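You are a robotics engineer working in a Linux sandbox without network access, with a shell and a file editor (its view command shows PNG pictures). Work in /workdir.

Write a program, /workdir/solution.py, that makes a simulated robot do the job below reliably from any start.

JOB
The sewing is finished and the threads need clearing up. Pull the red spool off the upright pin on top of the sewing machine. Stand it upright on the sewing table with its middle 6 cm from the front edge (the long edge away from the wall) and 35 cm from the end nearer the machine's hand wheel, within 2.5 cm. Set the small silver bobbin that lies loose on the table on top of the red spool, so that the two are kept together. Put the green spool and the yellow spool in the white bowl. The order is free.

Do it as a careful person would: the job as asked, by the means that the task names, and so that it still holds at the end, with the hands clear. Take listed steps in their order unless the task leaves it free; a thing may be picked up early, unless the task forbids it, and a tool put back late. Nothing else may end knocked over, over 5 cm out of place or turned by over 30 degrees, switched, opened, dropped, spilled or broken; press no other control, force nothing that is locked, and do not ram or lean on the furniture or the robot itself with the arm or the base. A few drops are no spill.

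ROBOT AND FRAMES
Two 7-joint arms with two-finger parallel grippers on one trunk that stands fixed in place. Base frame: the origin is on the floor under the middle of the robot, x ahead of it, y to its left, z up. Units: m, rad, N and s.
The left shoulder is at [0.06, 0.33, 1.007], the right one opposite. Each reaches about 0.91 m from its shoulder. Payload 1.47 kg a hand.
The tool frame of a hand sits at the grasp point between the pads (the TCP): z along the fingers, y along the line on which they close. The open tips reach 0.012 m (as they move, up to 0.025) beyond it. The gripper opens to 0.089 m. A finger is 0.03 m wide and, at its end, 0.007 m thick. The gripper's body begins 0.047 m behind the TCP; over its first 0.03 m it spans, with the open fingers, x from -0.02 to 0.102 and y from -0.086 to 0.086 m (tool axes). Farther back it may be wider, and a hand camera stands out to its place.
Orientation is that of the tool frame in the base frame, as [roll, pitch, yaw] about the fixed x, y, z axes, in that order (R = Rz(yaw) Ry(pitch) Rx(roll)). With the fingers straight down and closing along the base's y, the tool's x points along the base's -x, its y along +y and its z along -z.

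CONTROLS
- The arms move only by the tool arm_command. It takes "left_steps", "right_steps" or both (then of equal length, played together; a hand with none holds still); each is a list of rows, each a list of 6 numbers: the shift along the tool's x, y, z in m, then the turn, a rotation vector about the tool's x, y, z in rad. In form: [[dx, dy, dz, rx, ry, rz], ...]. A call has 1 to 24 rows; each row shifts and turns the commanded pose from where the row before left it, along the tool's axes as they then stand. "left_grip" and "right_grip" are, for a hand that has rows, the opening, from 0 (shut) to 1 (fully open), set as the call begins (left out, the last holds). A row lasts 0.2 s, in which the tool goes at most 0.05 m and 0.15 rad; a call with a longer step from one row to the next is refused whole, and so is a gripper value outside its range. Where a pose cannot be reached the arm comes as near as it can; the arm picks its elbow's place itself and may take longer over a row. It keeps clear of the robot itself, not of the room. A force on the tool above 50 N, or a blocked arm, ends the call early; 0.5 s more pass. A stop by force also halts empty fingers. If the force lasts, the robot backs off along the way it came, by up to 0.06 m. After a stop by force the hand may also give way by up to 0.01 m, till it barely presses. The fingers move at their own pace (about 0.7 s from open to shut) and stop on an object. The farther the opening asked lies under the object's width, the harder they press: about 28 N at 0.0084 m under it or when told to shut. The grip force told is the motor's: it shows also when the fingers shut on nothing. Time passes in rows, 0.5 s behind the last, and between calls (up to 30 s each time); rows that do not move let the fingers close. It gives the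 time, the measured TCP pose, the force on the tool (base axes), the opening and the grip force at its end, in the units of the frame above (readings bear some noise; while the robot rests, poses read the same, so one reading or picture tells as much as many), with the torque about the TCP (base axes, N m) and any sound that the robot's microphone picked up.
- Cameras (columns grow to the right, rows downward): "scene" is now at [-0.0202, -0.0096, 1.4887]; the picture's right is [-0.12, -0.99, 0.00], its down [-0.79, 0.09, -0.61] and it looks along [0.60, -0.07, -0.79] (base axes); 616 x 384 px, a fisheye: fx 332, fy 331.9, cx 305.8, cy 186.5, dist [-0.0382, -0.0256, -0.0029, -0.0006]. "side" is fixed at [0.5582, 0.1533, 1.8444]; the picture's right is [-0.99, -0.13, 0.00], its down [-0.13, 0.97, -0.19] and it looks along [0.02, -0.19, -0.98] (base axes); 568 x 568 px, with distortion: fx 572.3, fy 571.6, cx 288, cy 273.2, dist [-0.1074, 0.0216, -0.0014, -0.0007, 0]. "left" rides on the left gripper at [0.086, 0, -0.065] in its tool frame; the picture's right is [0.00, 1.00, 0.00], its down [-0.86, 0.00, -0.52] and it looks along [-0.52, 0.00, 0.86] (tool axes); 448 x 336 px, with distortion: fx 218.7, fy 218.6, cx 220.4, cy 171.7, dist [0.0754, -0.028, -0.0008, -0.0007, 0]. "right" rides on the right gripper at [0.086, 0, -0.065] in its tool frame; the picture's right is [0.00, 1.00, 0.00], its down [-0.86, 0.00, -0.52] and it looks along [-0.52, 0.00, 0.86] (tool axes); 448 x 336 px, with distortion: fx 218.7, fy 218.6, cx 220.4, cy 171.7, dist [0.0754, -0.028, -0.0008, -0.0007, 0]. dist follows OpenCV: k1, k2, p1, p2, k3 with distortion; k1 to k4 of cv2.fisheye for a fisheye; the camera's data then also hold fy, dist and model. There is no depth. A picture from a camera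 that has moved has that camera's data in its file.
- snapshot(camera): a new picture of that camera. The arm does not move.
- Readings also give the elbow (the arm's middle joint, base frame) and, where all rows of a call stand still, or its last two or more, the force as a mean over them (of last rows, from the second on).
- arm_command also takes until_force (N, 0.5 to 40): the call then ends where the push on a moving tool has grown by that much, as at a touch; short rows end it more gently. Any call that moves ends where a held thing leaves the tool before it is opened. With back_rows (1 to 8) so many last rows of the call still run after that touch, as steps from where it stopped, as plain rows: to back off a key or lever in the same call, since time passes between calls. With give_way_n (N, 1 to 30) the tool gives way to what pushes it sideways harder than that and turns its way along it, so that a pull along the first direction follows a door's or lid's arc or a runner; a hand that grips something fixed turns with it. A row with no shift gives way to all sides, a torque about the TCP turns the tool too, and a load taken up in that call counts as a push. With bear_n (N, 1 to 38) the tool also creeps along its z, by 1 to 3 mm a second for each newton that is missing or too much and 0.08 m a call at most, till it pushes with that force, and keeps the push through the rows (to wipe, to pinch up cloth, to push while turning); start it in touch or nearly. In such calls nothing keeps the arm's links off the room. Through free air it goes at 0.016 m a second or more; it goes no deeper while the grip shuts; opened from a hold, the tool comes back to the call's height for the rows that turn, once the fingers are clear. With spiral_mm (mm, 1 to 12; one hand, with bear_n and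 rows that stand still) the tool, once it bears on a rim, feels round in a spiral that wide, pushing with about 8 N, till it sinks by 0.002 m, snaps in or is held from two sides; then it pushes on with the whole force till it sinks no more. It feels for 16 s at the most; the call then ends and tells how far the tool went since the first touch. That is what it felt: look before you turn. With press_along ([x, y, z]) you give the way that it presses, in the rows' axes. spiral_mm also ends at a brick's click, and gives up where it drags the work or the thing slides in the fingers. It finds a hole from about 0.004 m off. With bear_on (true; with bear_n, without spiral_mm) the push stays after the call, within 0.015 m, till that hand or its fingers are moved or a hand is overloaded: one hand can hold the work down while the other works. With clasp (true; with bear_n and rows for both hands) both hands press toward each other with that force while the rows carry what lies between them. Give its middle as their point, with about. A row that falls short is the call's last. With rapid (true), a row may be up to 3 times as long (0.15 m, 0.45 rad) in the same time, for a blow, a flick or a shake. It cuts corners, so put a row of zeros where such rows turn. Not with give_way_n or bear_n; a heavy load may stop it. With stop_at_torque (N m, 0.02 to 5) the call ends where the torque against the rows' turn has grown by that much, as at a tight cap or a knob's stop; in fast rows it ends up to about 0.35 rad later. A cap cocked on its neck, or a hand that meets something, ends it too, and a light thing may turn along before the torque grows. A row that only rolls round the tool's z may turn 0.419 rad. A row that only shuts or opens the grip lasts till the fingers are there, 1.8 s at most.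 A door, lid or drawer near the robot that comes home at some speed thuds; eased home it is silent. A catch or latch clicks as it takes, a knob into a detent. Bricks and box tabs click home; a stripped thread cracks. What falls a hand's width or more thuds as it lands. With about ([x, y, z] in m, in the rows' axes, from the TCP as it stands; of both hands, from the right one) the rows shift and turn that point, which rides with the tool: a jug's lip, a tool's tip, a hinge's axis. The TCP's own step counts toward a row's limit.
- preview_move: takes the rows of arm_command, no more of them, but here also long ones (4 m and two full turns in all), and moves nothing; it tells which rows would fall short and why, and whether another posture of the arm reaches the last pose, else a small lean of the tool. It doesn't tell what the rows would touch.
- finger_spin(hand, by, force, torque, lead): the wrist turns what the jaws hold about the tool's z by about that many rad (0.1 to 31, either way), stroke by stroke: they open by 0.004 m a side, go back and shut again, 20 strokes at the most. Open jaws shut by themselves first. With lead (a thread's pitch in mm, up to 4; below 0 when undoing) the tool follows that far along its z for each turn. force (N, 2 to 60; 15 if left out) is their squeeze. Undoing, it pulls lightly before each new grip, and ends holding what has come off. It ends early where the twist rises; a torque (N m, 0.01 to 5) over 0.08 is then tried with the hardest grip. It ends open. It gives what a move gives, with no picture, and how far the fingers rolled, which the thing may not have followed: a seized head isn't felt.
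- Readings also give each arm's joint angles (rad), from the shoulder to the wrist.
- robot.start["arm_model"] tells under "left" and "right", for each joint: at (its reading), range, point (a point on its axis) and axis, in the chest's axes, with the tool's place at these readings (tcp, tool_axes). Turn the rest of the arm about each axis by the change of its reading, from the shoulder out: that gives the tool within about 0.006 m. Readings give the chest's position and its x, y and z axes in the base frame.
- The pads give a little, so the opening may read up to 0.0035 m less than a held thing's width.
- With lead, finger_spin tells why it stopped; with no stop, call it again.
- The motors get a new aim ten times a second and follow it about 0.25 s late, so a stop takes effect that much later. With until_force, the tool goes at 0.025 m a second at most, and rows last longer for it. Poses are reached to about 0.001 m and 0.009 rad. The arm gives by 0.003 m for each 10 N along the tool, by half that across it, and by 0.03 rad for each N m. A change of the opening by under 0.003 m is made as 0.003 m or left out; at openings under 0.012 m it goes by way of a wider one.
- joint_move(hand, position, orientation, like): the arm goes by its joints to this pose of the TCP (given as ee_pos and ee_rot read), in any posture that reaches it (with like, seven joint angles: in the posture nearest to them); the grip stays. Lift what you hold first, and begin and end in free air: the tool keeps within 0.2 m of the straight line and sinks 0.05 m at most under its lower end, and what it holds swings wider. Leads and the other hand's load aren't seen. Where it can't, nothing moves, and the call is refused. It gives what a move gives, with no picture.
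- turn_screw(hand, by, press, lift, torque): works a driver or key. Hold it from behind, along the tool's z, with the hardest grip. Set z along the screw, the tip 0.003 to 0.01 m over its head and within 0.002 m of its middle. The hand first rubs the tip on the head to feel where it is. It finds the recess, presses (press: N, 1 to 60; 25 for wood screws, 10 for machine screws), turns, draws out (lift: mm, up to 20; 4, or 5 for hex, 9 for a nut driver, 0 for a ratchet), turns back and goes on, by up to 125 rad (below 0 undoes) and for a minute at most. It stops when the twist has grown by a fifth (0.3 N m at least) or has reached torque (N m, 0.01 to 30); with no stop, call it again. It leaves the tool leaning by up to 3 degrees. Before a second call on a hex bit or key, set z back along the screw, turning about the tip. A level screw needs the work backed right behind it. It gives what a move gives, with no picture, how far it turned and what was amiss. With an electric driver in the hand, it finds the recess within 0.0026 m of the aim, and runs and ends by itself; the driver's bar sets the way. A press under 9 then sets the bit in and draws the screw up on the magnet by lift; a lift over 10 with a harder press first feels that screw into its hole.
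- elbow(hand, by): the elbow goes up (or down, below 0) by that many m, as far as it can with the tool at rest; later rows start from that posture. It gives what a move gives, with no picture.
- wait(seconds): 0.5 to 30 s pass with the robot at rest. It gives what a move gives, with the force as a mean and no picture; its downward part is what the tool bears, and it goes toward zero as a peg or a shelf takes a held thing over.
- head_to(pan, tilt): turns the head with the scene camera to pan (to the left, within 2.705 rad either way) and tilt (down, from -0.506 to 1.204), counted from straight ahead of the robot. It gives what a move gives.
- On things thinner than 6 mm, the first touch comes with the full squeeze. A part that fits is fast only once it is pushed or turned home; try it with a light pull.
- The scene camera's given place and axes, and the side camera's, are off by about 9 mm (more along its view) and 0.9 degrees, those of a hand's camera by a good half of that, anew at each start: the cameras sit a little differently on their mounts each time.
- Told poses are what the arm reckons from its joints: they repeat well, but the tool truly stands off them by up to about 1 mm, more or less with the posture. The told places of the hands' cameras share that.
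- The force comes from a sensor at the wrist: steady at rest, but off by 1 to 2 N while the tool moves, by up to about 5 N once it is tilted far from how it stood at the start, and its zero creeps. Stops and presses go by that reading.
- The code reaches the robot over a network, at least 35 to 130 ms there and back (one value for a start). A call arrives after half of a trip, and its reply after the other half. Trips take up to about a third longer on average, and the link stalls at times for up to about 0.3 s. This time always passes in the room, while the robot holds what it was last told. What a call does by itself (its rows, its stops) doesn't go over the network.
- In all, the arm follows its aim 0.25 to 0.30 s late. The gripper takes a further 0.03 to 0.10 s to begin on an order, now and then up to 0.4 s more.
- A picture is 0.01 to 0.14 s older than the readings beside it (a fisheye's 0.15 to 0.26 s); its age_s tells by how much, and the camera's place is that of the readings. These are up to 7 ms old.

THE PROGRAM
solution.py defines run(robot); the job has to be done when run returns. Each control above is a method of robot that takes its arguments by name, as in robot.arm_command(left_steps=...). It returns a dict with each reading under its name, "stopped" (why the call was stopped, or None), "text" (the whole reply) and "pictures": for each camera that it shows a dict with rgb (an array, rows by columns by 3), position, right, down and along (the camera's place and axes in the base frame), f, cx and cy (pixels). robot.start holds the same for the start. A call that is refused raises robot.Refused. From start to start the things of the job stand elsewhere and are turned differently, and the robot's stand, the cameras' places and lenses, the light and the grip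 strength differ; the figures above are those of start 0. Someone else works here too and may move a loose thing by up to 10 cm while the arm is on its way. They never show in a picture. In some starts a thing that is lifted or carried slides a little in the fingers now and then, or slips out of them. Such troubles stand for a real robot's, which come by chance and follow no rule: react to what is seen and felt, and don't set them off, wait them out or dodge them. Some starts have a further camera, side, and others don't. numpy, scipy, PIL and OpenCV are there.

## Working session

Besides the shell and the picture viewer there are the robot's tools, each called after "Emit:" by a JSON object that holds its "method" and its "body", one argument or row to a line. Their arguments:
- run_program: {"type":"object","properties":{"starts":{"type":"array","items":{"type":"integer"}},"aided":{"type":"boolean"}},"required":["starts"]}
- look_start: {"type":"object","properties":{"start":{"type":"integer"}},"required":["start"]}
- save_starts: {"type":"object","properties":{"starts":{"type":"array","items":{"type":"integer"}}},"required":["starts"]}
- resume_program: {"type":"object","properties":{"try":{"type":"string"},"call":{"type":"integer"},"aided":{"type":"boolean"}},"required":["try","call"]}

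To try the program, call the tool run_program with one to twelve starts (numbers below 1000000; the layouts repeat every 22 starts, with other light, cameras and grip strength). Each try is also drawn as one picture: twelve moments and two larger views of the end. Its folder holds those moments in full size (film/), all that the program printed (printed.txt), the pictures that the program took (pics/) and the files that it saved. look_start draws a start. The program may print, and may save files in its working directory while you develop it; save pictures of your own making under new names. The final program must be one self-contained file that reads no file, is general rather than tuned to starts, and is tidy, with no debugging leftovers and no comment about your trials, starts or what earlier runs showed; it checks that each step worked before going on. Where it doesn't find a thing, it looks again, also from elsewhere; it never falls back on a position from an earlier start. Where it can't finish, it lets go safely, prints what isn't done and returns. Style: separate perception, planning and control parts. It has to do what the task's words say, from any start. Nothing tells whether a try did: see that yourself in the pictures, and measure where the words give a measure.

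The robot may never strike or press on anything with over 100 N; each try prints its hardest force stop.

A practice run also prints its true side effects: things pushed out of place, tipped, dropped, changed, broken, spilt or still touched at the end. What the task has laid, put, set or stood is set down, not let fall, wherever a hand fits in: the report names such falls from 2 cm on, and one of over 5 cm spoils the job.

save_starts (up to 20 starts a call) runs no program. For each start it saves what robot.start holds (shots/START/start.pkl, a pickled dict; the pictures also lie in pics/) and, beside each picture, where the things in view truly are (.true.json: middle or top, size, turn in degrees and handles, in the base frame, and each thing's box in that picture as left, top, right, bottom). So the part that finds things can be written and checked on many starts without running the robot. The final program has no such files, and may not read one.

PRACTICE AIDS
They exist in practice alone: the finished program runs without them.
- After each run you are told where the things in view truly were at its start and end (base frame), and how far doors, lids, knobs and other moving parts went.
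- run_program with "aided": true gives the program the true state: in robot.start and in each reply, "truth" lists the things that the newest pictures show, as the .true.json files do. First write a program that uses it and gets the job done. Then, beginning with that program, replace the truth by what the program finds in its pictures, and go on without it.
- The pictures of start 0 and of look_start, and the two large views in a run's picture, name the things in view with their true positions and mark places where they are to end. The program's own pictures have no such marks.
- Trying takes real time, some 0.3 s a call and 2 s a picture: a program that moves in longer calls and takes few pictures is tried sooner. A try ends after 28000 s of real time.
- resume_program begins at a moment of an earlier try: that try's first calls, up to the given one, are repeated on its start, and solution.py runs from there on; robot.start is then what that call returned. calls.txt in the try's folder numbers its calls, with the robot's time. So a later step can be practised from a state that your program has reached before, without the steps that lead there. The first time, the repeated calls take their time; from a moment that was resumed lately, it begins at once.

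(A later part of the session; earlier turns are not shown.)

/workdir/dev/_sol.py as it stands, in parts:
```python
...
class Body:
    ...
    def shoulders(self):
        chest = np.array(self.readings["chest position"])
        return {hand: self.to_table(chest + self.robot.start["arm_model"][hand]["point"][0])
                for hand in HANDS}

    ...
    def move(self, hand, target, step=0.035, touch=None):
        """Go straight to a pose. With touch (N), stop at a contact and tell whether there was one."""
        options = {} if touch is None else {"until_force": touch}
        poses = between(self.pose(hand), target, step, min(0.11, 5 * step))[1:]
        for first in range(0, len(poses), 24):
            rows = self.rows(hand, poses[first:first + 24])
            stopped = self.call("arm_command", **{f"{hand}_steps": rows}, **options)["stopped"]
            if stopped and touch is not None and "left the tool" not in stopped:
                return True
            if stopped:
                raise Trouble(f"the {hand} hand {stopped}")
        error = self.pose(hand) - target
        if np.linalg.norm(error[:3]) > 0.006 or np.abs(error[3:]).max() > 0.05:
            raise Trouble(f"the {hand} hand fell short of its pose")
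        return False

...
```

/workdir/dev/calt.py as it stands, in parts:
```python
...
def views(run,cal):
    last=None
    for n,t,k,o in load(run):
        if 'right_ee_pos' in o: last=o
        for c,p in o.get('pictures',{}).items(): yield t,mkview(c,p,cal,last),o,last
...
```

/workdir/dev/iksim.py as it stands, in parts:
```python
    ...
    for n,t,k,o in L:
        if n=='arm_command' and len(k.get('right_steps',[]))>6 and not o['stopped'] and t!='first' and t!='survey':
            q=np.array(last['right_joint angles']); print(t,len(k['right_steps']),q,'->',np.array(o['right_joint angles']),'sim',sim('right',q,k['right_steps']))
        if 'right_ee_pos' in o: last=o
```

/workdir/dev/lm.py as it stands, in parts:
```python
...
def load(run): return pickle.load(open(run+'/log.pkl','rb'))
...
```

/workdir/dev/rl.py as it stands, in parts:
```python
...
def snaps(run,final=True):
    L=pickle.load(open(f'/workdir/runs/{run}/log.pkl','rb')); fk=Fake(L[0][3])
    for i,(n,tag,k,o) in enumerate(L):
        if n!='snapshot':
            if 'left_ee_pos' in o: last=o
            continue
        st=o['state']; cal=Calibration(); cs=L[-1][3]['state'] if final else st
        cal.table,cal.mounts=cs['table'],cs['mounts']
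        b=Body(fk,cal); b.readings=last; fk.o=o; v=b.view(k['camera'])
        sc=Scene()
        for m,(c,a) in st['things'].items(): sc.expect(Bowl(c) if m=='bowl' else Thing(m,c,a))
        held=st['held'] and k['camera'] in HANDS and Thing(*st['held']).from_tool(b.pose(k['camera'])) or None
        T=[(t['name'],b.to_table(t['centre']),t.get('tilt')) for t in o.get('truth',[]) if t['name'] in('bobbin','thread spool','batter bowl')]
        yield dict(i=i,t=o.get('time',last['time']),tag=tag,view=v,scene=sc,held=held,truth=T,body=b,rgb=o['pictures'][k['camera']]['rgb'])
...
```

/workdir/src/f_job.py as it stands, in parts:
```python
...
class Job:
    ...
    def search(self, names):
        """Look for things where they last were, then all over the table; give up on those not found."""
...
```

Emit:
{"method": "run_program", "body": {
  "starts": [1002,1003,1004,1005,1006,1007,1008,1009],
  "aided": true
}}

```text
start 1002: the program ran to its end; ended at 240 s after 148 calls; force stops 0; side effects: none; picture: runs/008_start1002/film.png
truly, at the start (base frame, m): thread spool middle [0.815, 0.01, 0.991], turned 0.0 degrees; sewing table middle [0.815, 0.12, 0.378], turned -90.0 degrees; bobbin middle [0.591, -0.171, 0.766], turned -97.0 degrees; thread spool middle [0.651, -0.164, 0.783], turned 124.0 degrees; batter bowl middle [0.637, 0.154, 0.794], turned -6.0 degrees; thread spool middle [0.648, -0.225, 0.783], turned -45.0 degrees
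truly, at the end (base frame, m): thread spool middle [0.636, -0.01, 0.783], turned 4.0 degrees; sewing table middle [0.815, 0.12, 0.378], turned -90.0 degrees; bobbin middle [0.636, -0.01, 0.813], turned -85.0 degrees; thread spool middle [0.624, 0.142, 0.802], turned 148.0 degrees; batter bowl middle [0.637, 0.154, 0.794], turned -6.0 degrees; thread spool middle [0.65, 0.164, 0.804], turned -63.0 degrees; cloth patch middle [0.718, 0.478, 0.761], its own corners [[0.637, 0.559, 0.761], [0.638, 0.401, 0.761], [0.795, 0.399, 0.763], [0.794, 0.557, 0.761]], 100% lying open
truly, parts that move: top do key slides from 0 (shut) to 7 (open) mm: -0 at the start, -0 to -0 on the way, -0 at the end; high si key slides from 0 (shut) to 7 (open) mm: -0 at the start, -0 to -0 on the way, -0 at the end; sewing machine wheel turns from 0 (shut) to 360 (open) degrees: 0 at the start, 0 to 0 on the way, 0 at the end; upper right sewing drawer slides from 0 (shut) to 281 (open) mm: 0 at the start, 0 to 0 on the way, 0 at the end; bottom right notions cabinet drawer slides from 0 (shut) to 125 (open) mm: 0 at the start, 0 to 0 on the way, 0 at the end; third right notions cabinet drawer slides from 0 (shut) to 125 (open) mm: 0 at the start, 0 to 0 on the way, 0 at the end; bottom third notions cabinet drawer slides from 0 (shut) to 125 (open) mm: 0 at the start, 0 to 0 on the way, 0 at the end; lower right sewing drawer slides from 0 (shut) to 281 (open) mm: 0 at the start, 0 to 0 on the way, 0 at the end
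Done.

start 1003: the program ran to its end; ended at 210 s after 136 calls; force stops 0; side effects: none; picture: runs/008_start1003/film.png
truly, at the start (base frame, m): thread spool middle [0.815, 0.06, 0.991], turned 0.0 degrees; sewing table middle [0.815, 0.17, 0.378], turned -90.0 degrees; bobbin middle [0.607, -0.105, 0.766], turned 6.0 degrees; thread spool middle [0.687, -0.066, 0.783], turned 16.0 degrees; batter bowl middle [0.653, 0.157, 0.794], turned -22.0 degrees; thread spool middle [0.739, -0.215, 0.783], turned 142.0 degrees
truly, at the end (base frame, m): thread spool middle [0.635, 0.041, 0.783], turned 22.0 degrees; sewing table middle [0.815, 0.17, 0.378], turned -90.0 degrees; bobbin middle [0.634, 0.041, 0.813], turned 4.0 degrees; thread spool middle [0.667, 0.168, 0.802], turned 33.0 degrees; batter bowl middle [0.653, 0.157, 0.794], turned -22.0 degrees; thread spool middle [0.64, 0.146, 0.802], turned 172.0 degrees
truly, parts that move: sewing machine wheel turns from 0 (shut) to 360 (open) degrees: 0 at the start, 0 to 0 on the way, 0 at the end; upper right sewing drawer slides from 0 (shut) to 281 (open) mm: 0 at the start, 0 to 0 on the way, 0 at the end; bottom right notions cabinet drawer slides from 0 (shut) to 125 (open) mm: 0 at the start, 0 to 0 on the way, 0 at the end; third right notions cabinet drawer slides from 0 (shut) to 125 (open) mm: 0 at the start, 0 to 0 on the way, 0 at the end; bottom third notions cabinet drawer slides from 0 (shut) to 125 (open) mm: 0 at the start, 0 to 0 on the way, 0 at the end; lower right sewing drawer slides from 0 (shut) to 281 (open) mm: 0 at the start, 0 to 0 on the way, 0 at the end; presser foot lever slides from 0 (shut) to 20 (open) mm: 0 at the start, 0 to 0 on the way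, 0 at the end; needle bar slides from 0 (shut) to 21 (open) mm: 0 at the start, 0 to 0 on the way, 0 at the end
Done.

start 1004: the program ran to its end; ended at 230 s after 154 calls; force stops 0; side effects: none; picture: runs/008_start1004/film.png
truly, at the start (base frame, m): thread spool middle [0.815, 0.06, 0.991], turned 0.0 degrees; sewing table middle [0.815, 0.17, 0.378], turned -90.0 degrees; bobbin middle [0.772, -0.286, 0.766], turned -47.0 degrees; thread spool middle [0.617, -0.082, 0.783], turned -23.0 degrees; batter bowl middle [0.672, 0.143, 0.794], turned 83.0 degrees; thread spool middle [0.7, -0.233, 0.783], turned 73.0 degrees
truly, at the end (base frame, m): thread spool middle [0.634, 0.041, 0.783], turned 21.0 degrees; sewing table middle [0.815, 0.17, 0.378], turned -90.0 degrees; bobbin middle [0.634, 0.041, 0.813], turned -44.0 degrees; thread spool middle [0.687, 0.153, 0.802], turned -8.0 degrees; batter bowl middle [0.672, 0.143, 0.794], turned 83.0 degrees; thread spool middle [0.658, 0.134, 0.802], turned 101.0 degrees
truly, parts that move: sewing machine wheel turns from 0 (shut) to 360 (open) degrees: 0 at the start, 0 to 0 on the way, 0 at the end; upper right sewing drawer slides from 0 (shut) to 281 (open) mm: 0 at the start, 0 to 0 on the way, 0 at the end; bottom right notions cabinet drawer slides from 0 (shut) to 125 (open) mm: 0 at the start, 0 to 0 on the way, 0 at the end; third right notions cabinet drawer slides from 0 (shut) to 125 (open) mm: 0 at the start, 0 to 0 on the way, 0 at the end; bottom third notions cabinet drawer slides from 0 (shut) to 125 (open) mm: 0 at the start, 0 to 0 on the way, 0 at the end; lower right sewing drawer slides from 0 (shut) to 281 (open) mm: 0 at the start, 0 to 0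 on the way, 0 at the end; presser foot lever slides from 0 (shut) to 20 (open) mm: 0 at the start, 0 to 0 on the way, 0 at the end; needle bar slides from 0 (shut) to 21 (open) mm: 0 at the start, 0 to 0 on the way, 0 at the end
Starting over: the right hand stopped in row 12 (right hand): the held thing left the tool; the commanded pose is now the measured one.
Done.

start 1005: the program ran to its end; ended at 217 s after 132 calls; force stops 0; side effects: none; picture: runs/008_start1005/film.png
truly, at the start (base frame, m): thread spool middle [0.765, 0.06, 0.991], turned 0.0 degrees; sewing table middle [0.765, 0.17, 0.378], turned -90.0 degrees; bobbin middle [0.658, -0.192, 0.766], turned 19.0 degrees; thread spool middle [0.59, -0.206, 0.783], turned -109.0 degrees; batter bowl middle [0.594, 0.151, 0.794], turned -17.0 degrees; thread spool middle [0.566, -0.297, 0.783], turned 79.0 degrees
truly, at the end (base frame, m): thread spool middle [0.586, 0.04, 0.783], turned 35.0 degrees; sewing table middle [0.765, 0.17, 0.378], turned -90.0 degrees; bobbin middle [0.586, 0.039, 0.813], turned 60.0 degrees; thread spool middle [0.582, 0.139, 0.802], turned -80.0 degrees; batter bowl middle [0.594, 0.151, 0.794], turned -17.0 degrees; thread spool middle [0.608, 0.162, 0.802], turned 107.0 degrees; cloth patch middle [0.668, 0.528, 0.761], its own corners [[0.587, 0.609, 0.761], [0.588, 0.451, 0.761], [0.745, 0.449, 0.763], [0.744, 0.607, 0.761]], 100% lying open; top do key middle [0.684, 0.715, 0.915], slid to -0.0 (shut 0.0, open 0.007); high si key middle [0.684, 0.74, 0.915], slid to -0.0 (shut 0.0, open 0.007)
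truly, parts that move: top do key slides from 0 (shut) to 7 (open) mm: -0 at the start, -0 to -0 on the way, -0 at the end; high si key slides from 0 (shut) to 7 (open) mm: -0 at the start, -0 to -0 on the way, -0 at the end; sewing machine wheel turns from 0 (shut) to 360 (open) degrees: 0 at the start, 0 to 0 on the way, 0 at the end; upper right sewing drawer slides from 0 (shut) to 281 (open) mm: 0 at the start, 0 to 0 on the way, 0 at the end; bottom right notions cabinet drawer slides from 0 (shut) to 125 (open) mm: 0 at the start, 0 to 0 on the way, 0 at the end; third right notions cabinet drawer slides from 0 (shut) to 125 (open) mm: 0 at the start, 0 to 0 on the way, 0 at the end; bottom third notions cabinet drawer slides from 0 (shut) to 125 (open) mm: 0 at the start, 0 to 0 on the way, 0 at the end; lower right sewing drawer slides from 0 (shut) to 281 (open) mm: 0 at the start, 0 to 0 on the way, 0 at the end
Done.

start 1006: the program ran to its end; ended at 345 s after 199 calls; force stops 0; side effects: none; picture: runs/008_start1006/film.png
truly, at the start (base frame, m): thread spool middle [0.765, 0.01, 0.991], turned 0.0 degrees; sewing table middle [0.765, 0.12, 0.378], turned -90.0 degrees; bobbin middle [0.629, -0.035, 0.766], turned -168.0 degrees; thread spool middle [0.745, -0.141, 0.783], turned -82.0 degrees; batter bowl middle [0.618, 0.289, 0.794], turned 77.0 degrees; thread spool middle [0.792, -0.332, 0.783], turned 162.0 degrees
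truly, at the end (base frame, m): thread spool middle [0.585, -0.012, 0.783], turned 4.0 degrees; sewing table middle [0.765, 0.12, 0.378], turned -90.0 degrees; bobbin middle [0.585, -0.014, 0.813], turned -128.0 degrees; thread spool middle [0.631, 0.302, 0.802], turned -86.0 degrees; batter bowl middle [0.618, 0.289, 0.794], turned 77.0 degrees; thread spool middle [0.609, 0.28, 0.802], turned -87.0 degrees; top do key middle [0.684, 0.665, 0.915], slid to -0.0 (shut 0.0, open 0.007); cloth patch middle [0.668, 0.478, 0.761], its own corners [[0.587, 0.559, 0.761], [0.588, 0.401, 0.761], [0.745, 0.399, 0.763], [0.744, 0.557, 0.761]], 100% lying open
truly, parts that move: top do key slides from 0 (shut) to 7 (open) mm: -0 at the start, -0 to -0 on the way, -0 at the end; high si key slides from 0 (shut) to 7 (open) mm: -0 at the start, -0 to -0 on the way, -0 at the end; high la key slides from 0 (shut) to 7 (open) mm: -0 at the start, -0 to -0 on the way, -0 at the end; high sol key slides from 0 (shut) to 7 (open) mm: -0 at the start, -0 to -0 on the way, -0 at the end; sewing machine wheel turns from 0 (shut) to 360 (open) degrees: 0 at the start, 0 to 0 on the way, 0 at the end; upper right sewing drawer slides from 0 (shut) to 281 (open) mm: 0 at the start, 0 to 0 on the way, 0 at the end; bottom right notions cabinet drawer slides from 0 (shut) to 125 (open) mm: 0 at the start, 0 to 0 on the way, 0 at the end; third right notions cabinet drawer slides from 0 (shut) to 125 (open) mm: 0 at the start, 0 to 0 on the way, 0 at the end
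Starting over: the right hand fell short of its pose.
Starting over: the right hand stopped in row 6 (right hand): the held thing left the tool; the commanded pose is now the measured one.
Done.

start 1007: the program ran to its end; ended at 249 s after 169 calls; force stops 0; side effects: none; picture: runs/008_start1007/film.png
truly, at the start (base frame, m): thread spool middle [0.815, 0.06, 0.991], turned 0.0 degrees; sewing table middle [0.815, 0.17, 0.378], turned -90.0 degrees; bobbin middle [0.588, -0.177, 0.766], turned 177.0 degrees; thread spool middle [0.607, -0.228, 0.783], turned 95.0 degrees; batter bowl middle [0.633, 0.163, 0.794], turned -88.0 degrees; thread spool middle [0.783, -0.114, 0.783], turned 174.0 degrees
truly, at the end (base frame, m): thread spool middle [0.636, 0.039, 0.783], turned 5.0 degrees; sewing table middle [0.815, 0.17, 0.378], turned -90.0 degrees; bobbin middle [0.635, 0.039, 0.813], turned -167.0 degrees; thread spool middle [0.646, 0.175, 0.802], turned 137.0 degrees; batter bowl middle [0.633, 0.163, 0.794], turned -88.0 degrees; thread spool middle [0.62, 0.151, 0.805], turned -162.0 degrees
truly, parts that move: sewing machine wheel turns from 0 (shut) to 360 (open) degrees: 0 at the start, 0 to 0 on the way, 0 at the end; upper right sewing drawer slides from 0 (shut) to 281 (open) mm: 0 at the start, 0 to 0 on the way, 0 at the end; bottom right notions cabinet drawer slides from 0 (shut) to 125 (open) mm: 0 at the start, 0 to 0 on the way, 0 at the end; third right notions cabinet drawer slides from 0 (shut) to 125 (open) mm: 0 at the start, 0 to 0 on the way, 0 at the end; bottom third notions cabinet drawer slides from 0 (shut) to 125 (open) mm: 0 at the start, 0 to 0 on the way, 0 at the end; lower right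 sewing drawer slides from 0 (shut) to 281 (open) mm: 0 at the start, 0 to 0 on the way, 0 at the end; presser foot lever slides from 0 (shut) to 20 (open) mm: 0 at the start, 0 to 0 on the way, 0 at the end; needle bar slides from 0 (shut) to 21 (open) mm: 0 at the start, 0 to 0 on the way, 0 at the end
Starting over: the right hand fell short of its pose.
Done.

start 1008: the program ran to its end; ended at 232 s after 153 calls; force stops 0; side effects: none; picture: runs/008_start1008/film.png
truly, at the start (base frame, m): thread spool middle [0.815, 0.06, 0.991], turned 0.0 degrees; sewing table middle [0.815, 0.17, 0.378], turned -90.0 degrees; bobbin middle [0.708, -0.28, 0.766], turned 170.0 degrees; thread spool middle [0.8, -0.119, 0.783], turned -102.0 degrees; batter bowl middle [0.664, 0.223, 0.794], turned -174.0 degrees; thread spool middle [0.823, -0.266, 0.783], turned -60.0 degrees
truly, at the end (base frame, m): thread spool middle [0.635, 0.04, 0.783], turned 5.0 degrees; sewing table middle [0.815, 0.17, 0.378], turned -90.0 degrees; bobbin middle [0.635, 0.038, 0.813], turned -162.0 degrees; thread spool middle [0.677, 0.234, 0.802], turned -74.0 degrees; batter bowl middle [0.664, 0.223, 0.794], turned -174.0 degrees; thread spool middle [0.651, 0.21, 0.802], turned -32.0 degrees
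truly, parts that move: sewing machine wheel turns from 0 (shut) to 360 (open) degrees: 0 at the start, 0 to 0 on the way, 0 at the end; upper right sewing drawer slides from 0 (shut) to 281 (open) mm: 0 at the start, 0 to 0 on the way, 0 at the end; bottom right notions cabinet drawer slides from 0 (shut) to 125 (open) mm: 0 at the start, 0 to 0 on the way, 0 at the end; third right notions cabinet drawer slides from 0 (shut) to 125 (open) mm: 0 at the start, 0 to 0 on the way, 0 at the end; bottom third notions cabinet drawer slides from 0 (shut) to 125 (open) mm: 0 at the start, 0 to 0 on the way, 0 at the end; lower right sewing drawer slides from 0 (shut) to 281 (open) mm: 0 at the start, 0 to 0 on the way, 0 at the end; presser foot lever slides from 0 (shut) to 20 (open) mm: 0 at the start, 0 to 0 on the way, 0 at the end; needle bar slides from 0 (shut) to 21 (open) mm: 0 at the start, 0 to 0 on the way, 0 at the end
Starting over: the right hand stopped in row 7 (right hand): the held thing left the tool; the commanded pose is now the measured one.
Done.

start 1009: the program ran to its end; ended at 232 s after 148 calls; force stops 0; side effects: none; picture: runs/008_start1009/film.png
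truly, at the start (base frame, m): thread spool middle [0.815, 0.01, 0.991], turned 0.0 degrees; sewing table middle [0.815, 0.12, 0.378], turned -90.0 degrees; bobbin middle [0.732, -0.317, 0.766], turned 43.0 degrees; thread spool middle [0.701, -0.034, 0.783], turned 2.0 degrees; batter bowl middle [0.648, 0.23, 0.794], turned 165.0 degrees; thread spool middle [0.699, -0.155, 0.783], turned -151.0 degrees
truly, at the end (base frame, m): thread spool middle [0.636, -0.009, 0.783], turned 4.0 degrees; sewing table middle [0.815, 0.12, 0.378], turned -90.0 degrees; bobbin middle [0.636, -0.008, 0.813], turned 71.0 degrees; thread spool middle [0.637, 0.219, 0.802], turned 21.0 degrees; batter bowl middle [0.648, 0.23, 0.794], turned 166.0 degrees; thread spool middle [0.661, 0.243, 0.802], turned -125.0 degrees; cloth patch middle [0.718, 0.478, 0.761], its own corners [[0.637, 0.559, 0.761], [0.638, 0.401, 0.761], [0.795, 0.399, 0.763], [0.794, 0.557, 0.761]], 100% lying open
truly, parts that move: top do key slides from 0 (shut) to 7 (open) mm: -0 at the start, -0 to -0 on the way, -0 at the end; high si key slides from 0 (shut) to 7 (open) mm: -0 at the start, -0 to -0 on the way, -0 at the end; sewing machine wheel turns from 0 (shut) to 360 (open) degrees: 0 at the start, 0 to 0 on the way, 0 at the end; upper right sewing drawer slides from 0 (shut) to 281 (open) mm: 0 at the start, 0 to 0 on the way, 0 at the end; bottom right notions cabinet drawer slides from 0 (shut) to 125 (open) mm: 0 at the start, 0 to 0 on the way, 0 at the end; third right notions cabinet drawer slides from 0 (shut) to 125 (open) mm: 0 at the start, 0 to 0 on the way, 0 at the end; lower right sewing drawer slides from 0 (shut) to 281 (open) mm: 0 at the start, 0 to 0 on the way, 0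 at the end; presser foot lever slides from 0 (shut) to 20 (open) mm: 0 at the start, 0 to 0 on the way, 0 at the end
Done.
```

```bash
cd /workdir && cat > dev/an.py <<'EOF'
import sys,re,glob
for d in sorted(glob.glob('/workdir/runs/'+sys.argv[1]+'*')):
    print('==',d[14:])
    for l in open(d+'/trace.txt'):
        big=any(max(abs(int(a)),abs(int(b)))>int(sys.argv[2] if len(sys.argv)>2 else 4) for a,b in re.findall(r'\((-?\d+),(-?\d+)\)',l)) and 'find_table' not in l
        dn=re.search(r'DOWN (\S+)',l)
        forgot='FORGOT' in l and 'place/look' not in l
        if big or forgot or re.search('STOP|force|preview|NOGRIP|RECOV|None|left',l) or (dn and abs(float(dn[1]))>0.003): print(l.rstrip().replace('array','').replace('np.float64','')[:200])
EOF
python3 dev/an.py 008
```

```text
== 008_start1002
 222.6 left inspect/search/use/survey bow gre yel red bob cpu 0.3
 222.6 left inspect/search/use/survey bow gre yel cpu 0.2
 222.6 left inspect/search/use/survey gre yel bob cpu 0.3
 222.6 left inspect/search/use/survey bow gre yel red bob cpu 0.3
 232.8 left inspect/search/look bow(-1,1) gre(-1,1) yel(0,2) red(0,-1) cpu 0.3
== 008_start1003
 161.4 right pick/check_on/look bobbin:FORGOT cpu 0.8
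== 008_start1004
 168.9    STOP place/go/follow stopped in row 12 (right hand): the held thing left the tool; the commanded pose is now the measured one
 168.9 NOGRIP 0.0
 172.8 right recover/look red(-1,0) bobbin:FORGOT cpu 0.5
 177.8 RECOVERED
== 008_start1005
== 008_start1006
  72.8 RECOVERED
 109.9 DOWN 0.0041
 135.4    STOP place/go/follow stopped in row 6 (right hand): the held thing left the tool; the commanded pose is now the measured one
 135.4 NOGRIP 0.0
 139.2 right recover/look yellow:FORGOT bob(0,1) cpu 0.2
 142.3 scene recover/overview bow(0,1) gre(0,0) yel[-0.159 -0.152  0.014][ 0.383 -0.924  0.   ](5,-4) red(0,0) cpu 0.2
 142.3 RECOVERED
 189.3 left choose_grasp/use/survey bow gre yel bob cpu 0.2
 189.3 left choose_grasp/use/survey bow gre cpu 0.2
 189.3 left choose_grasp/use/survey yel[-0.153 -0.159  0.014][-0.289  0.957  0.   ] bob cpu 0.2
 189.3 left choose_grasp/use/survey yel bob cpu 0.2
 195.9 GRASP yellow ('left', ([-0.16 , -0.149,  0.031]), ([-68.,  32.]), (1.23)) cpu 39.6
 195.9 GRASP yellow ('left', ([-0.156, -0.149,  0.027]), ([-73.,  64.]), (1.73)) cpu 39.0
 231.1 left pick/check_on/look yel(0,5) cpu 0.2
 236.1 left pick/check_on/look yel(-1,4) cpu 0.2
 246.9 left place/look gre(0,4) yellow:FORGOT cpu 0.2
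 249.7 left place/look gre(-1,5) cpu 0.2
 252.3 left place/look gre(0,4) cpu 0.2
 255.2 left place/look gre(0,4) cpu 0.2
 259.8 left place/check_on/look bow(-2,2) gre(-1,3) cpu 0.2
 267.3 DOWN -0.0089
 269.9 left place/release/check_on/look gre(-1,3) yel[-0.173  0.266  0.045] cpu 0.2
 274.9 scene overview bow(-2,2) gre(-1,3) yel(14,6) red(-1,1) cpu 0.2
 302.1 DOWN 0.0093
== 008_start1007
  83.9 RECOVERED
== 008_start1008
  65.6    STOP place/go/follow stopped in row 7 (right hand): the held thing left the tool; the commanded pose is now the measured one
  65.6 NOGRIP 0.0
  69.5 right recover/look bow(0,2) green:FORGOT cpu 0.2
  75.4 RECOVERED
== 008_start1009
 215.5 left inspect/search/use/survey bow gre yel red[-0.179 -0.018  0.024] bob cpu 0.3
 215.5 left inspect/search/use/survey bow gre yel cpu 0.2
 215.5 left inspect/search/use/survey bob cpu 0.2
 215.5 left inspect/search/use/survey red bob cpu 0.2
 224.9 left inspect/search/look bow(0,-2) gre(0,-1) yel(1,-1) red(-1,-1) cpu 0.2
```

```bash
cd /workdir && sed 's/array//g;s/np.float64//g' runs/008_start1006/trace.txt | sed -n '7,200p' | cut -c1-190; echo; sed 's/array//g;s/np.float64//g' runs/008_start1007/trace.txt | sed -n '7,26p' | cut -c1-190; tail -n 14 runs/008_start1002/trace.txt | cut -c1-170
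```

```text
  30.6 GRASP green ('right', ([-0.028, -0.158,  0.043]), ([46., 64.]), (1.38)) cpu 0.5
  35.6 right pick/check_on/look gre(0,0) bob(0,0) cpu 0.1
  40.4 right pick/check_on/look gre(-1,0) cpu 0.1
  42.5 PLACE [-0.143  0.288  0.067] [48. 50.] 2.34 held [-0.013  0.     0.018] cpu 0.3
  42.5   route [([-0.16 , -0.21 ,  0.058]), ([-0.2  ,  0.07 ,  0.058]), ([-0.202,  0.221,  0.143]), ([-0.169,  0.258,  0.143])] cpu 0.3
  53.2 PLACE [-0.183  0.143  0.043] [43. 64.] 0.29 held [-0.013  0.     0.018] cpu 0.4
  53.2   route [([-0.212,  0.116,  0.1  ]), ([-0.212,  0.116,  0.07 ])] cpu 0.0
  57.6 right recover/set_aside/place/look bow(-1,1) green:FORGOT cpu 0.2
  57.6 PLACE [-0.183  0.143  0.043] [43. 64.] 0.29 held [-0.013  0.     0.018] cpu 0.3
  62.9 DOWN 0.0009
  65.5 right recover/set_aside/place/release/check_on/look bow(0,1) gre[-0.176  0.148  0.024](1,1) cpu 0.2
  72.8 scene recover/overview bow(0,1) gre(1,1) yel(1,2) red(0,0) cpu 0.1
  72.8 RECOVERED
  72.8 GRASP green ('right', ([-0.182,  0.143,  0.047]), ([43., 48.]), (0.08)) cpu 8.7
  87.6 right pick/check_on/look bow(0,1) gre(0,1) cpu 0.2
  92.5 right pick/check_on/look gre(0,1) cpu 0.2
  94.9 PLACE [-0.142  0.287  0.066] [48. 48.] 1.37 held [-0.013  0.     0.021] cpu 0.3
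  94.9   route [([-0.181,  0.142,  0.132]), ([-0.169,  0.257,  0.142])] cpu 0.1
  98.5 right place/look bow(0,1) green:FORGOT cpu 0.1
  98.5 PLACE [-0.142  0.287  0.066] [48. 48.] 1.37 held [-0.013  0.     0.021] cpu 0.3
 102.3 right place/check_on/look  cpu 0.1
 109.9 DOWN 0.0041
 112.5 right place/release/check_on/look bow(0,1) gre[-0.137  0.292  0.042](0,0) cpu 0.2
 117.5 scene overview bow(0,1) gre(0,0) yel(1,2) red(0,0) cpu 0.1
 117.5 GRASP yellow ('right', ([ 0.023, -0.343,  0.048]), ([10., 32.]), (0.03)) cpu 2.2
 123.0 right pick/check_on/look yel(0,1) cpu 0.1
 127.8 right pick/check_on/look yel(0,1) cpu 0.1
 130.1 PLACE [-0.164  0.262  0.067] [48. 32.] 2.27 held [-0.01   0.     0.023] cpu 0.3
 130.1   route [([-0.16 , -0.21 ,  0.062]), ([-0.2  ,  0.   ,  0.062]), ([-0.191,  0.232,  0.143])] cpu 0.4
 135.4    STOP place/go/follow stopped in row 6 (right hand): the held thing left the tool; the commanded pose is now the measured one
 135.4 NOGRIP 0.0
 139.2 right recover/look yellow:FORGOT bob(0,1) cpu 0.2
 142.3 scene recover/overview bow(0,1) gre(0,0) yel[-0.159 -0.152  0.014][ 0.383 -0.924  0.   ](5,-4) red(0,0) cpu 0.2
 142.3 RECOVERED
 189.3 left choose_grasp/use/survey bow gre yel bob cpu 0.2
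 189.3 left choose_grasp/use/survey bow gre cpu 0.2
 189.3 left choose_grasp/use/survey yel[-0.153 -0.159  0.014][-0.289  0.957  0.   ] bob cpu 0.2
 189.3 left choose_grasp/use/survey yel bob cpu 0.2
 195.9 GRASP yellow ('left', ([-0.16 , -0.149,  0.031]), ([-68.,  32.]), (1.23)) cpu 39.6
 195.9 GRASP yellow ('left', ([-0.156, -0.149,  0.027]), ([-73.,  64.]), (1.73)) cpu 39.0
 231.1 left pick/check_on/look yel(0,5) cpu 0.2
 236.1 left pick/check_on/look yel(-1,4) cpu 0.2
 238.5 PLACE [-0.152  0.274  0.052] [ 41. -26.] 2.67 held [-0.007 -0.     0.014] cpu 1.3
 238.5   route [([-0.2  , -0.07 ,  0.042]), ([-0.182,  0.248,  0.128])] cpu 0.0
 246.9 left place/look gre(0,4) yellow:FORGOT cpu 0.2
 246.9 PLACE [-0.151  0.273  0.052] [ 56. -26.] 3.26 held [-0.007 -0.     0.014] cpu 1.3
 249.7 left place/look gre(-1,5) cpu 0.2
 249.7 PLACE [-0.152  0.274  0.052] [ 41. -26.] 2.72 held [-0.007 -0.     0.014] cpu 1.1
 252.3 left place/look gre(0,4) cpu 0.2
 252.3 PLACE [-0.165  0.269  0.065] [ 26. -12.] 4.98 held [-0.007 -0.     0.014] cpu 1.2
 255.2 left place/look gre(0,4) cpu 0.2
 255.2 PLACE [-0.165  0.269  0.065] [ 26. -12.] 4.97 held [-0.007 -0.     0.014] cpu 1.2
 259.8 left place/check_on/look bow(-2,2) gre(-1,3) cpu 0.2
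 267.3 DOWN -0.0089
 269.9 left place/release/check_on/look gre(-1,3) yel[-0.173  0.266  0.045] cpu 0.2
 274.9 scene overview bow(-2,2) gre(-1,3) yel(14,6) red(-1,1) cpu 0.2
 279.4 GRASP red ('right', ([-0.006, -0.001,  0.255]), ([26., 40.]), (1.39)) cpu 0.3
 283.8 right pick/check_on/look gre(-1,3) yel[-0.155  0.272  0.042](-4,0) red(-1,0) bob[-0.137 -0.043  0.006](0,0) cpu 0.2
 287.8 right pick/check_on/look red(-1,0) bob(0,0) cpu 0.2
 290.9 PLACE [-0.186 -0.023  0.048] [31. 40.] 0.0 held [-0.011  0.     0.023] cpu 0.1
 290.9   route [([-0.05 , -0.022,  0.3  ]), ([-0.12 ,  0.   ,  0.075]), ([-0.22 , -0.044,  0.075])] cpu 0.2
 297.3 right place/look red:FORGOT bob(-1,1) cpu 0.1
 297.3 PLACE [-0.186 -0.023  0.048] [31. 40.] 0.0 held [-0.011  0.     0.023] cpu 0.1
 302.1 DOWN 0.0093
 304.7 right place/release/check_on/look red[-0.181 -0.021  0.024](0,1) bob(-1,1) cpu 0.2
 308.1 scene overview bow(-2,2) gre(-1,3) yel(-4,0) red(0,1) cpu 0.2
 308.1 GRASP bobbin ('right', ([-0.14 , -0.043,  0.031]), ([-22.,  32.]), (1.58)) cpu 0.6
 309.8   route [([-0.16 , -0.14 ,  0.141]), ([-0.14 , -0.043,  0.091])] cpu 0.1
 314.3 right pick/check_on/look red(0,1) bob(-1,2) cpu 0.2
 318.5 right pick/check_on/look bob(-1,1) cpu 0.1
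 320.9 PLACE [-0.185 -0.022  0.078] [16. 32.] 0.07 held [-0.011 -0.     0.023] cpu 0.0
 320.9   route [([-0.16 , -0.07 ,  0.095]), ([-0.223, -0.034,  0.105])] cpu 0.0
 323.8 right place/look red(0,1) bobbin:FORGOT cpu 0.2
 323.8 PLACE [-0.184 -0.022  0.078] [16. 32.] 0.07 held [-0.011 -0.     0.022] cpu 0.0
 325.6 right place/check_on/look  cpu 0.1
 329.2 DOWN 0.0
 331.8 right place/release/check_on/look bob[-0.18  -0.022  0.053](-1,0) cpu 0.3
 335.4 scene overview bow(-2,2) gre(-1,3) yel(-4,0) red(0,1) cpu 0.2
 339.2 right inspect/search/look red(2,1) bob(2,1) cpu 0.3
 342.6 scene inspect/overview bow(-2,2) gre(-1,3) yel(-4,0) red(2,1) cpu 0.2
 344.8 END table [ 0.767  0.007  0.761 -0.005]

  30.9 GRASP green ('right', ([-0.215, -0.289,  0.047]), ([ 0., 40.]), (0.05)) cpu 5.3
  40.1 right pick/check_on/look gre(0,1) cpu 0.2
  46.0 right pick/check_on/look gre(0,1) cpu 0.2
  48.7 PLACE [-0.172  0.111  0.065] [41. 40.] 0.88 held [-0.011 -0.     0.021] cpu 0.4
  48.7   route [([-0.2  , -0.28 ,  0.062]), ([-0.16 , -0.14 ,  0.062]), ([-0.16 , -0.07 ,  0.112]), ([-0.203,  0.085,  0.141])] cpu 0.1
  56.7 right place/look bow(0,1) green:FORGOT cpu 0.1
  56.7 PLACE [-0.172  0.111  0.065] [41. 40.] 0.88 held [-0.011 -0.     0.021] cpu 0.4
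  58.5 PLACE [-0.139 -0.092  0.046] [26. 40.] 0.58 held [-0.011 -0.     0.021] cpu 0.4
  58.5   route [([-0.2  , -0.07 ,  0.123]), ([-0.175, -0.109,  0.073])] cpu 0.1
  62.9 right recover/set_aside/place/look yel(-1,1) cpu 0.1
  62.9 PLACE [-0.139 -0.092  0.046] [26. 40.] 0.58 held [-0.011 -0.     0.021] cpu 0.4
  69.5 DOWN 0.0002
  72.1 right recover/set_aside/place/release/check_on/look gre[-0.136 -0.09   0.024](0,1) yel(-1,2) cpu 0.3
  83.9 scene recover/overview bow(0,1) gre(0,1) yel(-1,2) red(-3,0) cpu 0.2
  83.9 RECOVERED
  83.9 GRASP green ('right', ([-0.141, -0.092,  0.047]), ([26., 40.]), (0.01)) cpu 5.1
  94.2 right pick/check_on/look gre(0,1) yel(0,1) cpu 0.2
  99.8 right pick/check_on/look gre(0,1) yel(0,1) cpu 0.2
 102.3 PLACE [-0.173  0.111  0.066] [41. 40.] 0.83 held [-0.012  0.     0.022] cpu 0.4
 102.3   route [([-0.2  ,  0.07 ,  0.172]), ([-0.203,  0.085,  0.142])] cpu 0.1
 179.2 right place/look gre(0,0) yel(1,2) red(0,0) bobbin:FORGOT cpu 0.2
 179.2 PLACE [-0.185 -0.022  0.077] [29. 40.] 0.0 held [-0.011 -0.     0.022] cpu 0.0
 183.1 right place/check_on/look gre(0,0) cpu 0.2
 186.7 DOWN -0.0
 189.4 right place/release/check_on/look gre(0,0) yel(1,2) bob[-0.179 -0.02   0.053](-1,0) cpu 0.2
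 193.2 scene overview bow(-1,1) gre(0,0) red(0,0) cpu 0.2
 198.0 right inspect/search/look bow(-1,1) gre(0,0) red(2,2) bob(2,2) cpu 0.2
 204.9 scene inspect/overview bow(-1,1) gre(0,0) red(2,2) cpu 0.2
 222.6 left inspect/search/use/survey bow gre yel red bob cpu 0.3
 222.6 left inspect/search/use/survey bow gre yel cpu 0.2
 222.6 left inspect/search/use/survey gre yel bob cpu 0.3
 222.6 left inspect/search/use/survey bow gre yel red bob cpu 0.3
 232.8 left inspect/search/look bow(-1,1) gre(-1,1) yel(0,2) red(0,-1) cpu 0.3
 239.4 END table [ 0.816  0.01   0.76  -0.001]
```

```bash
cd /workdir/dev && python3 - <<'EOF'
from rl import *
for run,t0,t1 in(('008_start1006',42,54),('008_start1007',53,59)):
    L=pickle.load(open(f'/workdir/runs/{run}/log.pkl','rb'))
    for n,tag,k,o in L[1:]:
        if n=='arm_command' and t0<=o['time']<=t1:
            rows=np.array(k['right_steps']); p,R=np.array(last['right_ee_pos']),Rotation.from_euler('xyz',last['right_ee_rot']).as_matrix()
            for r in rows: p=p+R@r[:3]; R=R@Rotation.from_rotvec(r[3:]).as_matrix()
            R2=Rotation.from_euler('xyz',o['right_ee_rot']).as_matrix()
            print(o['time'],tag,len(rows),'err',np.array(o['right_ee_pos'])-p,Rotation.from_matrix(R.T@R2).as_rotvec(),np.array(o['right_joint angles']))
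            print('     ',o['text'][:200].replace('\n',' | ') if 'short' in o['text'] else '')
        if 'right_ee_pos' in o: last=o
print(L[0][3]['arm_model']['right']['range'])
EOF
```

```text
42.5 pick 2 err [-0.  0. -0.] [-0.    -0.004  0.002] [-0.737  1.323  1.218  1.859  0.44  -0.241 -1.749]
      
45.4 place/go/follow 8 err [ 0.    -0.001  0.   ] [ 0.001  0.006 -0.001] [-1.147  1.26   1.3    2.403  0.37  -0.379 -1.74 ]
      
49.0 place/go/follow 15 err [-0.    -0.001 -0.001] [-0.002 -0.003  0.   ] [-0.239  1.318  1.302  2.032  0.62  -0.848 -1.625]
      
51.4 place/go/follow 9 err [-0.002  0.001 -0.   ] [-0.001 -0.001 -0.001] [ 0.405  1.157  1.183  1.134  1.459 -0.759 -2.238]
      
53.2 place/go/follow 3 err [-0.015 -0.016  0.   ] [ 0.001 -0.    -0.002] [ 0.677  1.342  1.292  0.459  1.628 -0.826 -2.758]
      time: 53.2 | left_ee_pos: [0.44, 0.4099, 1.1001] | left_ee_rot: [3.137, -0.519, 0.001] | left_contact_force: [0.0, 0.3, 0.3] | left_moment: [-0.06, 0.04, -0.01] | left_gripper_width: 0.0888 | left_gripper_force: 
54.3 place/go/follow 5 err [ 0.    -0.    -0.001] [ 0.    -0.002  0.   ] [ 0.99   0.878 -0.923  1.44  -1.902 -0.606  2.349]
      
56.7 place/go/follow 9 err [-0.    -0.     0.001] [-0.002  0.004  0.   ] [ 1.004  1.122 -1.     0.84  -1.955 -0.86   2.625]
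      
58.5 place 5 err [-0.023 -0.019  0.009] [ 0.004  0.002 -0.001] [ 0.841  1.281 -1.07   0.415 -1.955 -0.97   2.859]
      time: 58.5 | left_ee_pos: [0.4399, 0.4101, 1.0998] | left_ee_rot: [3.138, -0.52, 0.003] | left_contact_force: [-0.3, -0.4, 0.1] | left_moment: [0.05, -0.03, 0.04] | left_gripper_width: 0.0888 | left_gripper_force
[[-3.05433, 3.05433], [-2.02458, 2.05949], [-3.05433, 3.05433], [-0.05236, 3.15905], [-3.05433, 3.05433], [-1.65806, 3.10669], [-3.05433, 3.05433]]
```

```bash
cd /workdir/dev && cat iksim.py ik.py | head -70; python3 - <<'EOF'
from rl import *
for run,t0,t1 in(('008_start1007',28,100),):
    L=pickle.load(open(f'/workdir/runs/{run}/log.pkl','rb'))
    for n,tag,k,o in L[1:]:
        if n in('arm_command','joint_move') and t0<=o['time']<=t1:
            print(o['time'],n[:1],tag[-22:],np.array(o['right_ee_pos']),np.array(o['right_joint angles']).round(2),np.array(o['right_elbow']).round(2))
for f in sorted(glob.glob('/workdir/runs/00[78]*/log.pkl')):
    L=pickle.load(open(f,'rb')); E=np.array([o['right_elbow'] for n,t,k,o in L if 'right_elbow' in o]); Q=np.array([o['right_joint angles'] for n,t,k,o in L if 'right_elbow' in o])
    print(f[14:27],'elbow zmin',E[:,2].min(),Q.min(0).round(1),Q.max(0).round(1))
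EOF
```

```text
from ik import *
from lm import *
import glob
np.set_printoptions(precision=2,suppress=True,linewidth=200)
def sim(h,q,rows,lam=1e-3,w=1.0,sub=2,it=6,pull=0.0,rest=None):
    p,R,_,_=fk(h,q); q=np.array(q,float)
    for r in rows:
        r=np.array(r); p0,R0=p.copy(),R.copy()
        for f in np.linspace(0,1,sub+1)[1:]:
            p=p0+R0@r[:3]*f; R=R0@Rot.from_rotvec(r[3:]*f).as_matrix()
            for _ in range(it):
                t,Q,P,A=fk(h,q); e=np.r_[p-t,w*Rot.from_matrix(R@Q.T).as_rotvec()]
                if np.linalg.norm(e)<2e-4: break
                J=np.vstack([np.cross(A,t-P).T,w*A.T]); Ji=J.T@np.linalg.inv(J@J.T+lam*np.eye(6))
                q+=Ji@e+pull*(np.eye(7)-np.linalg.pinv(J)@J)@(-q+(0 if rest is None else rest))
    return q
if __name__=='__main__':
  for run in('006_start105','006_start865'):
    L=load('../runs/'+run); last=None
    for n,t,k,o in L:
        if n=='arm_command' and len(k.get('right_steps',[]))>6 and not o['stopped'] and t!='first' and t!='survey':
            q=np.array(last['right_joint angles']); print(t,len(k['right_steps']),q,'->',np.array(o['right_joint angles']),'sim',sim('right',q,k['right_steps']))
        if 'right_ee_pos' in o: last=o
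from base import *
am=pickle.load(open('/workdir/shots/0/start.pkl','rb'))['arm_model']
def fk(h,q):
    m=am[h]; T=np.eye(4); P=[];A=[]
    for i in range(7):
        a=np.array(m['axis'][i]);a/=np.linalg.norm(a); p=np.array(m['point'][i])
        P.append(T[:3,:3]@p+T[:3,3]+[0,0,1.007]);A.append(T[:3,:3]@a)
        R=Rot.from_rotvec(a*(q[i]-m['at'][i])).as_matrix(); B=np.eye(4);B[:3,:3]=R;B[:3,3]=p-R@p; T=T@B
    return T[:3,:3]@m['tcp']+T[:3,3]+[0,0,1.007],T[:3,:3]@np.array(m['tool_axes']).T,np.array(P),np.array(A)
def ik(h,p,R,q,it=200,pull=None):
    q=np.array(q,float)
    for _ in range(it):
        t,Q,P,A=fk(h,q); e=np.r_[p-t,0.3*Rot.from_matrix(R@Q.T).as_rotvec()]
        J=np.vstack([np.cross(A,t-P).T,0.3*A.T]); Ji=J.T@np.linalg.inv(J@J.T+1e-4*np.eye(6))
        d=Ji@e
        if pull is not None: d+=(np.eye(7)-np.linalg.pinv(J)@J)@(pull-q)*0.2
        q+=d/max(1,np.abs(d).max()/0.2)
    return q,np.linalg.norm(e),P
if __name__=='__main__':
    D=math.radians
    for h,s in(('right',1),('left',-1)):
        for j1 in(-0.6,-1.0,-1.4):
            like=np.array([j1,0.8,1.3,2.3,0.3,0.3,-0.8])
            q,e,P=ik(h,np.array([0.44,-0.36*s,1.08]),tool_rot(0,D(30)),like,pull=like); print(h,q.round(2),round(e,4),P[3].round(2),P[4].round(2))
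    q0=np.array([-1.2,0.8,1.4,2.3,0.3,0.5,-0.8])
    for pull in(None,1):
      q,e,P=ik('right',np.array([0.44,-0.36,1.08]),tool_rot(0,D(30)),q0,pull=q0); cur=np.array([0.44,-0.36,1.08,0,30])
      for tg in([.6,-.2,1.0,0,30],[.54,-.15,.8,10,30],[.6,.27,.88,45,45],[.55,-.2,.9,10,45],[.81,-.06,.8,20,65],[.6,.04,.85,30,65],[.44,-.36,1.08,0,30]):
        for f in np.linspace(0,1,15):
            c=cur+(np.array(tg)-cur)*f; q,e,P=ik('right',c[:3],tool_rot(D(c[3]),D(c[4])),q,it=4,pull=None if pull is None else q0)
        cur=np.array(tg); print(tg,q.round(1),round(e,3),P[3].round(2))
28.8 a use/survey/park/follow [ 0.66  -0.419  1.021] [ 0.78  0.48 -1.16  1.63  0.53  1.08 -0.33] [ 0.2  -0.26  1.26]
30.9 j use/survey/park [ 0.66  -0.42   1.021] [-0.16  0.24  0.01  1.66  0.    0.97 -0.01] [ 0.18 -0.35  1.28]
37.5 a pick [ 0.66 -0.42  1.02] [-0.16  0.24  0.01  1.66  0.    0.98 -0.01] [ 0.18 -0.35  1.28]
40.1 a pick/go/follow [ 0.572 -0.231  0.858] [ 0.31  0.19 -0.24  2.27 -2.    0.01  2.08] [ 0.16 -0.31  1.28]
41.1 a pick [ 0.571 -0.228  0.859] [ 0.32  0.19 -0.25  2.27 -1.96  0.01  2.04] [ 0.16 -0.31  1.29]
42.0 a pick [ 0.572 -0.228  0.86 ] [ 0.33  0.19 -0.25  2.27 -1.95  0.01  2.03] [ 0.16 -0.31  1.29]
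42.7 a pick [ 0.572 -0.229  0.86 ] [ 0.3   0.19 -0.22  2.26 -2.04  0.01  2.12] [ 0.16 -0.31  1.28]
46.0 a pick [ 0.602 -0.229  0.806] [ 0.16  0.39 -0.05  2.1  -2.28  0.08  2.38] [ 0.22 -0.31  1.26]
47.7 a pick [ 0.602 -0.229  0.806] [ 0.16  0.39 -0.05  2.1  -2.28  0.08  2.37] [ 0.22 -0.31  1.26]
48.7 a pick [ 0.601 -0.229  0.822] [ 0.19  0.35 -0.1   2.12 -2.21  0.04  2.3 ] [ 0.21 -0.31  1.26]
50.1 a place/go/follow [ 0.615 -0.221  0.822] [ 0.18  0.4  -0.08  2.05 -2.22  0.01  2.29] [ 0.22 -0.31  1.26]
52.7 a place/go/follow [ 0.656 -0.08   0.821] [ 0.82  0.73 -0.68  1.75 -1.68 -0.34  1.96] [ 0.24 -0.19  1.2 ]
54.3 a place/go/follow [ 0.655 -0.011  0.871] [ 0.99  0.88 -0.92  1.44 -1.9  -0.61  2.35] [ 0.23 -0.15  1.17]
56.7 a place/go/follow [0.612 0.144 0.902] [ 1.    1.12 -1.    0.84 -1.96 -0.86  2.62] [ 0.25 -0.12  1.11]
58.5 a place [0.62  0.152 0.898] [ 0.84  1.28 -1.07  0.42 -1.96 -0.97  2.86] [ 0.29 -0.15  1.07]
61.5 a _aside/place/go/follow [ 0.614 -0.01   0.884] [ 1.    0.68 -0.82  1.68 -1.87 -0.52  2.08] [ 0.21 -0.17  1.21]
62.9 a _aside/place/go/follow [ 0.64  -0.049  0.832] [ 0.82  0.7  -0.66  1.76 -1.65 -0.41  1.81] [ 0.23 -0.19  1.2 ]
65.3 a ecover/set_aside/place [ 0.676 -0.033  0.82 ] [ 0.81  0.9  -0.73  1.48 -1.75 -0.52  2.05] [ 0.26 -0.17  1.16]
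66.1 a ecover/set_aside/place [ 0.676 -0.032  0.821] [ 0.82  0.9  -0.74  1.47 -1.76 -0.52  2.07] [ 0.26 -0.17  1.16]
69.5 a ecover/set_aside/place [ 0.676 -0.032  0.806] [ 0.78  0.9  -0.68  1.51 -1.69 -0.47  1.96] [ 0.26 -0.17  1.16]
70.5 a et_aside/place/release [ 0.676 -0.032  0.806] [ 0.78  0.9  -0.68  1.51 -1.69 -0.47  1.96] [ 0.26 -0.17  1.16]
72.1 a et_aside/place/release [ 0.676 -0.031  0.855] [ 0.86  0.89 -0.83  1.42 -1.84 -0.59  2.19] [ 0.25 -0.17  1.16]
76.1 a r/overview/park/follow [ 0.44  -0.409  1.103] [ 1.72  0.37 -2.36  1.92 -2.52 -1.11  2.34] [ 0.09 -0.25  1.29]
81.2 j recover/overview/park [ 0.44  -0.411  1.1  ] [-0.2  -0.7  -0.06  2.46  0.12  0.88 -0.3 ] [-0.09 -0.3   1.27]
83.9 j recover/overview/park [ 0.66  -0.421  1.02 ] [-0.19  0.24  0.04  1.67 -0.01  0.97 -0.  ] [ 0.18 -0.35  1.28]
91.0 a pick [ 0.66 -0.42  1.02] [-0.18  0.24  0.04  1.67 -0.01  0.97 -0.  ] [ 0.18 -0.35  1.28]
94.2 a pick/go/follow [ 0.649 -0.045  0.861] [ 0.42  0.48 -0.01  2.06 -0.31 -0.11  0.28] [ 0.23 -0.26  1.24]
95.2 a pick [ 0.647 -0.045  0.859] [ 0.4   0.48  0.    2.06 -0.31 -0.11  0.27] [ 0.23 -0.26  1.24]
96.0 a pick [ 0.649 -0.045  0.859] [ 0.42  0.49 -0.02  2.06 -0.31 -0.11  0.27] [ 0.23 -0.26  1.24]
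96.8 a pick [ 0.648 -0.044  0.859] [ 0.42  0.49 -0.01  2.06 -0.31 -0.11  0.27] [ 0.23 -0.26  1.24]
99.8 a pick [ 0.675 -0.032  0.806] [ 0.44  0.68 -0.04  1.91 -0.29 -0.16  0.27] [ 0.26 -0.23  1.2 ]
007_start1000 elbow zmin 1.1571 [-0.9 -0.7 -1.2  1.3 -1.  -0.8 -2.4] [1.2 0.9 1.3 2.6 0.8 1.9 1.8]
007_start1001 elbow zmin 1.0989 [-0.9 -0.7 -2.5  1.2 -2.6 -1.1 -2.4] [2.8 1.1 1.3 2.6 0.8 2.1 2.5]
008_start1002 elbow zmin 1.159 [-0.9 -0.7 -1.2  1.3 -0.7 -0.8 -2.4] [1.3 0.9 1.2 2.6 1.  2.  1.7]
008_start1003 elbow zmin 1.1429 [-0.8 -0.7 -1.2  1.3 -0.6 -0.8 -2.5] [1.3 0.9 1.2 2.6 0.8 1.8 1.7]
008_start1004 elbow zmin 1.118 [-1.  -0.7 -1.2  1.3 -1.  -1.1 -2.4] [1.  1.1 1.2 2.5 0.7 2.1 1.7]
008_start1005 elbow zmin 1.1369 [-0.9 -0.7 -1.2  1.3 -0.7 -0.8 -2.4] [1.4 1.  1.3 2.6 2.4 1.8 1.8]
008_start1006 elbow zmin 1.035 [-1.1 -0.7 -1.3  0.5 -1.  -1.  -2.8] [1.3 1.4 1.3 2.7 1.6 2.  1.8]
008_start1007 elbow zmin 1.0659 [-0.8 -0.7 -2.4  0.4 -2.5 -1.1 -2.4] [1.7 1.3 1.2 2.6 0.7 2.1 2.9]
008_start1008 elbow zmin 1.0959 [-0.8 -0.7 -1.2  1.1 -0.7 -0.9 -2.4] [1.2 1.1 1.2 2.5 0.7 1.9 1.7]
008_start1009 elbow zmin 1.1029 [-0.9 -0.7 -1.2  1.2 -0.7 -0.8 -2.5] [1.  1.1 1.2 2.5 0.6 1.9 1.7]
```

```bash
cd /workdir && grep -n -E "5[1-8]\.[0-9]" runs/008_start1007/calls.txt | cut -c1-150 | head -12; grep -E " (49|51|53)\.[0-9]" runs/008_start1006/calls.txt | cut -c1-150; cp solution.py /tmp/keep.py; cat > solution.py <<'EOF'
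import numpy as np
def run(robot):
    np.set_printoptions(precision=3,suppress=True,linewidth=200)
    o=robot.start
    for by in (0.0,0.2,0.2):
        if by: o=robot.elbow(hand='right',by=by)
        print(o['time'],o.get('stopped'),np.array(o['right_ee_pos']),np.array(o['right_joint angles']),o['right_elbow'],o['text'][-150:] if by else '')
EOF
```

```text
34:34 52.7 s arm_command
35:35 54.3 s arm_command
36:36 56.7 s arm_command
37:37 56.7 s snapshot
38:38 58.5 s arm_command
98:98 151.1 s arm_command
99:99 151.9 s arm_command
100:100 152.0 s snapshot
101:101 155.4 s arm_command
102:102 158.8 s arm_command
33 49.0 s arm_command
34 51.4 s arm_command
35 53.2 s arm_command
36 53.7 s preview_move
```

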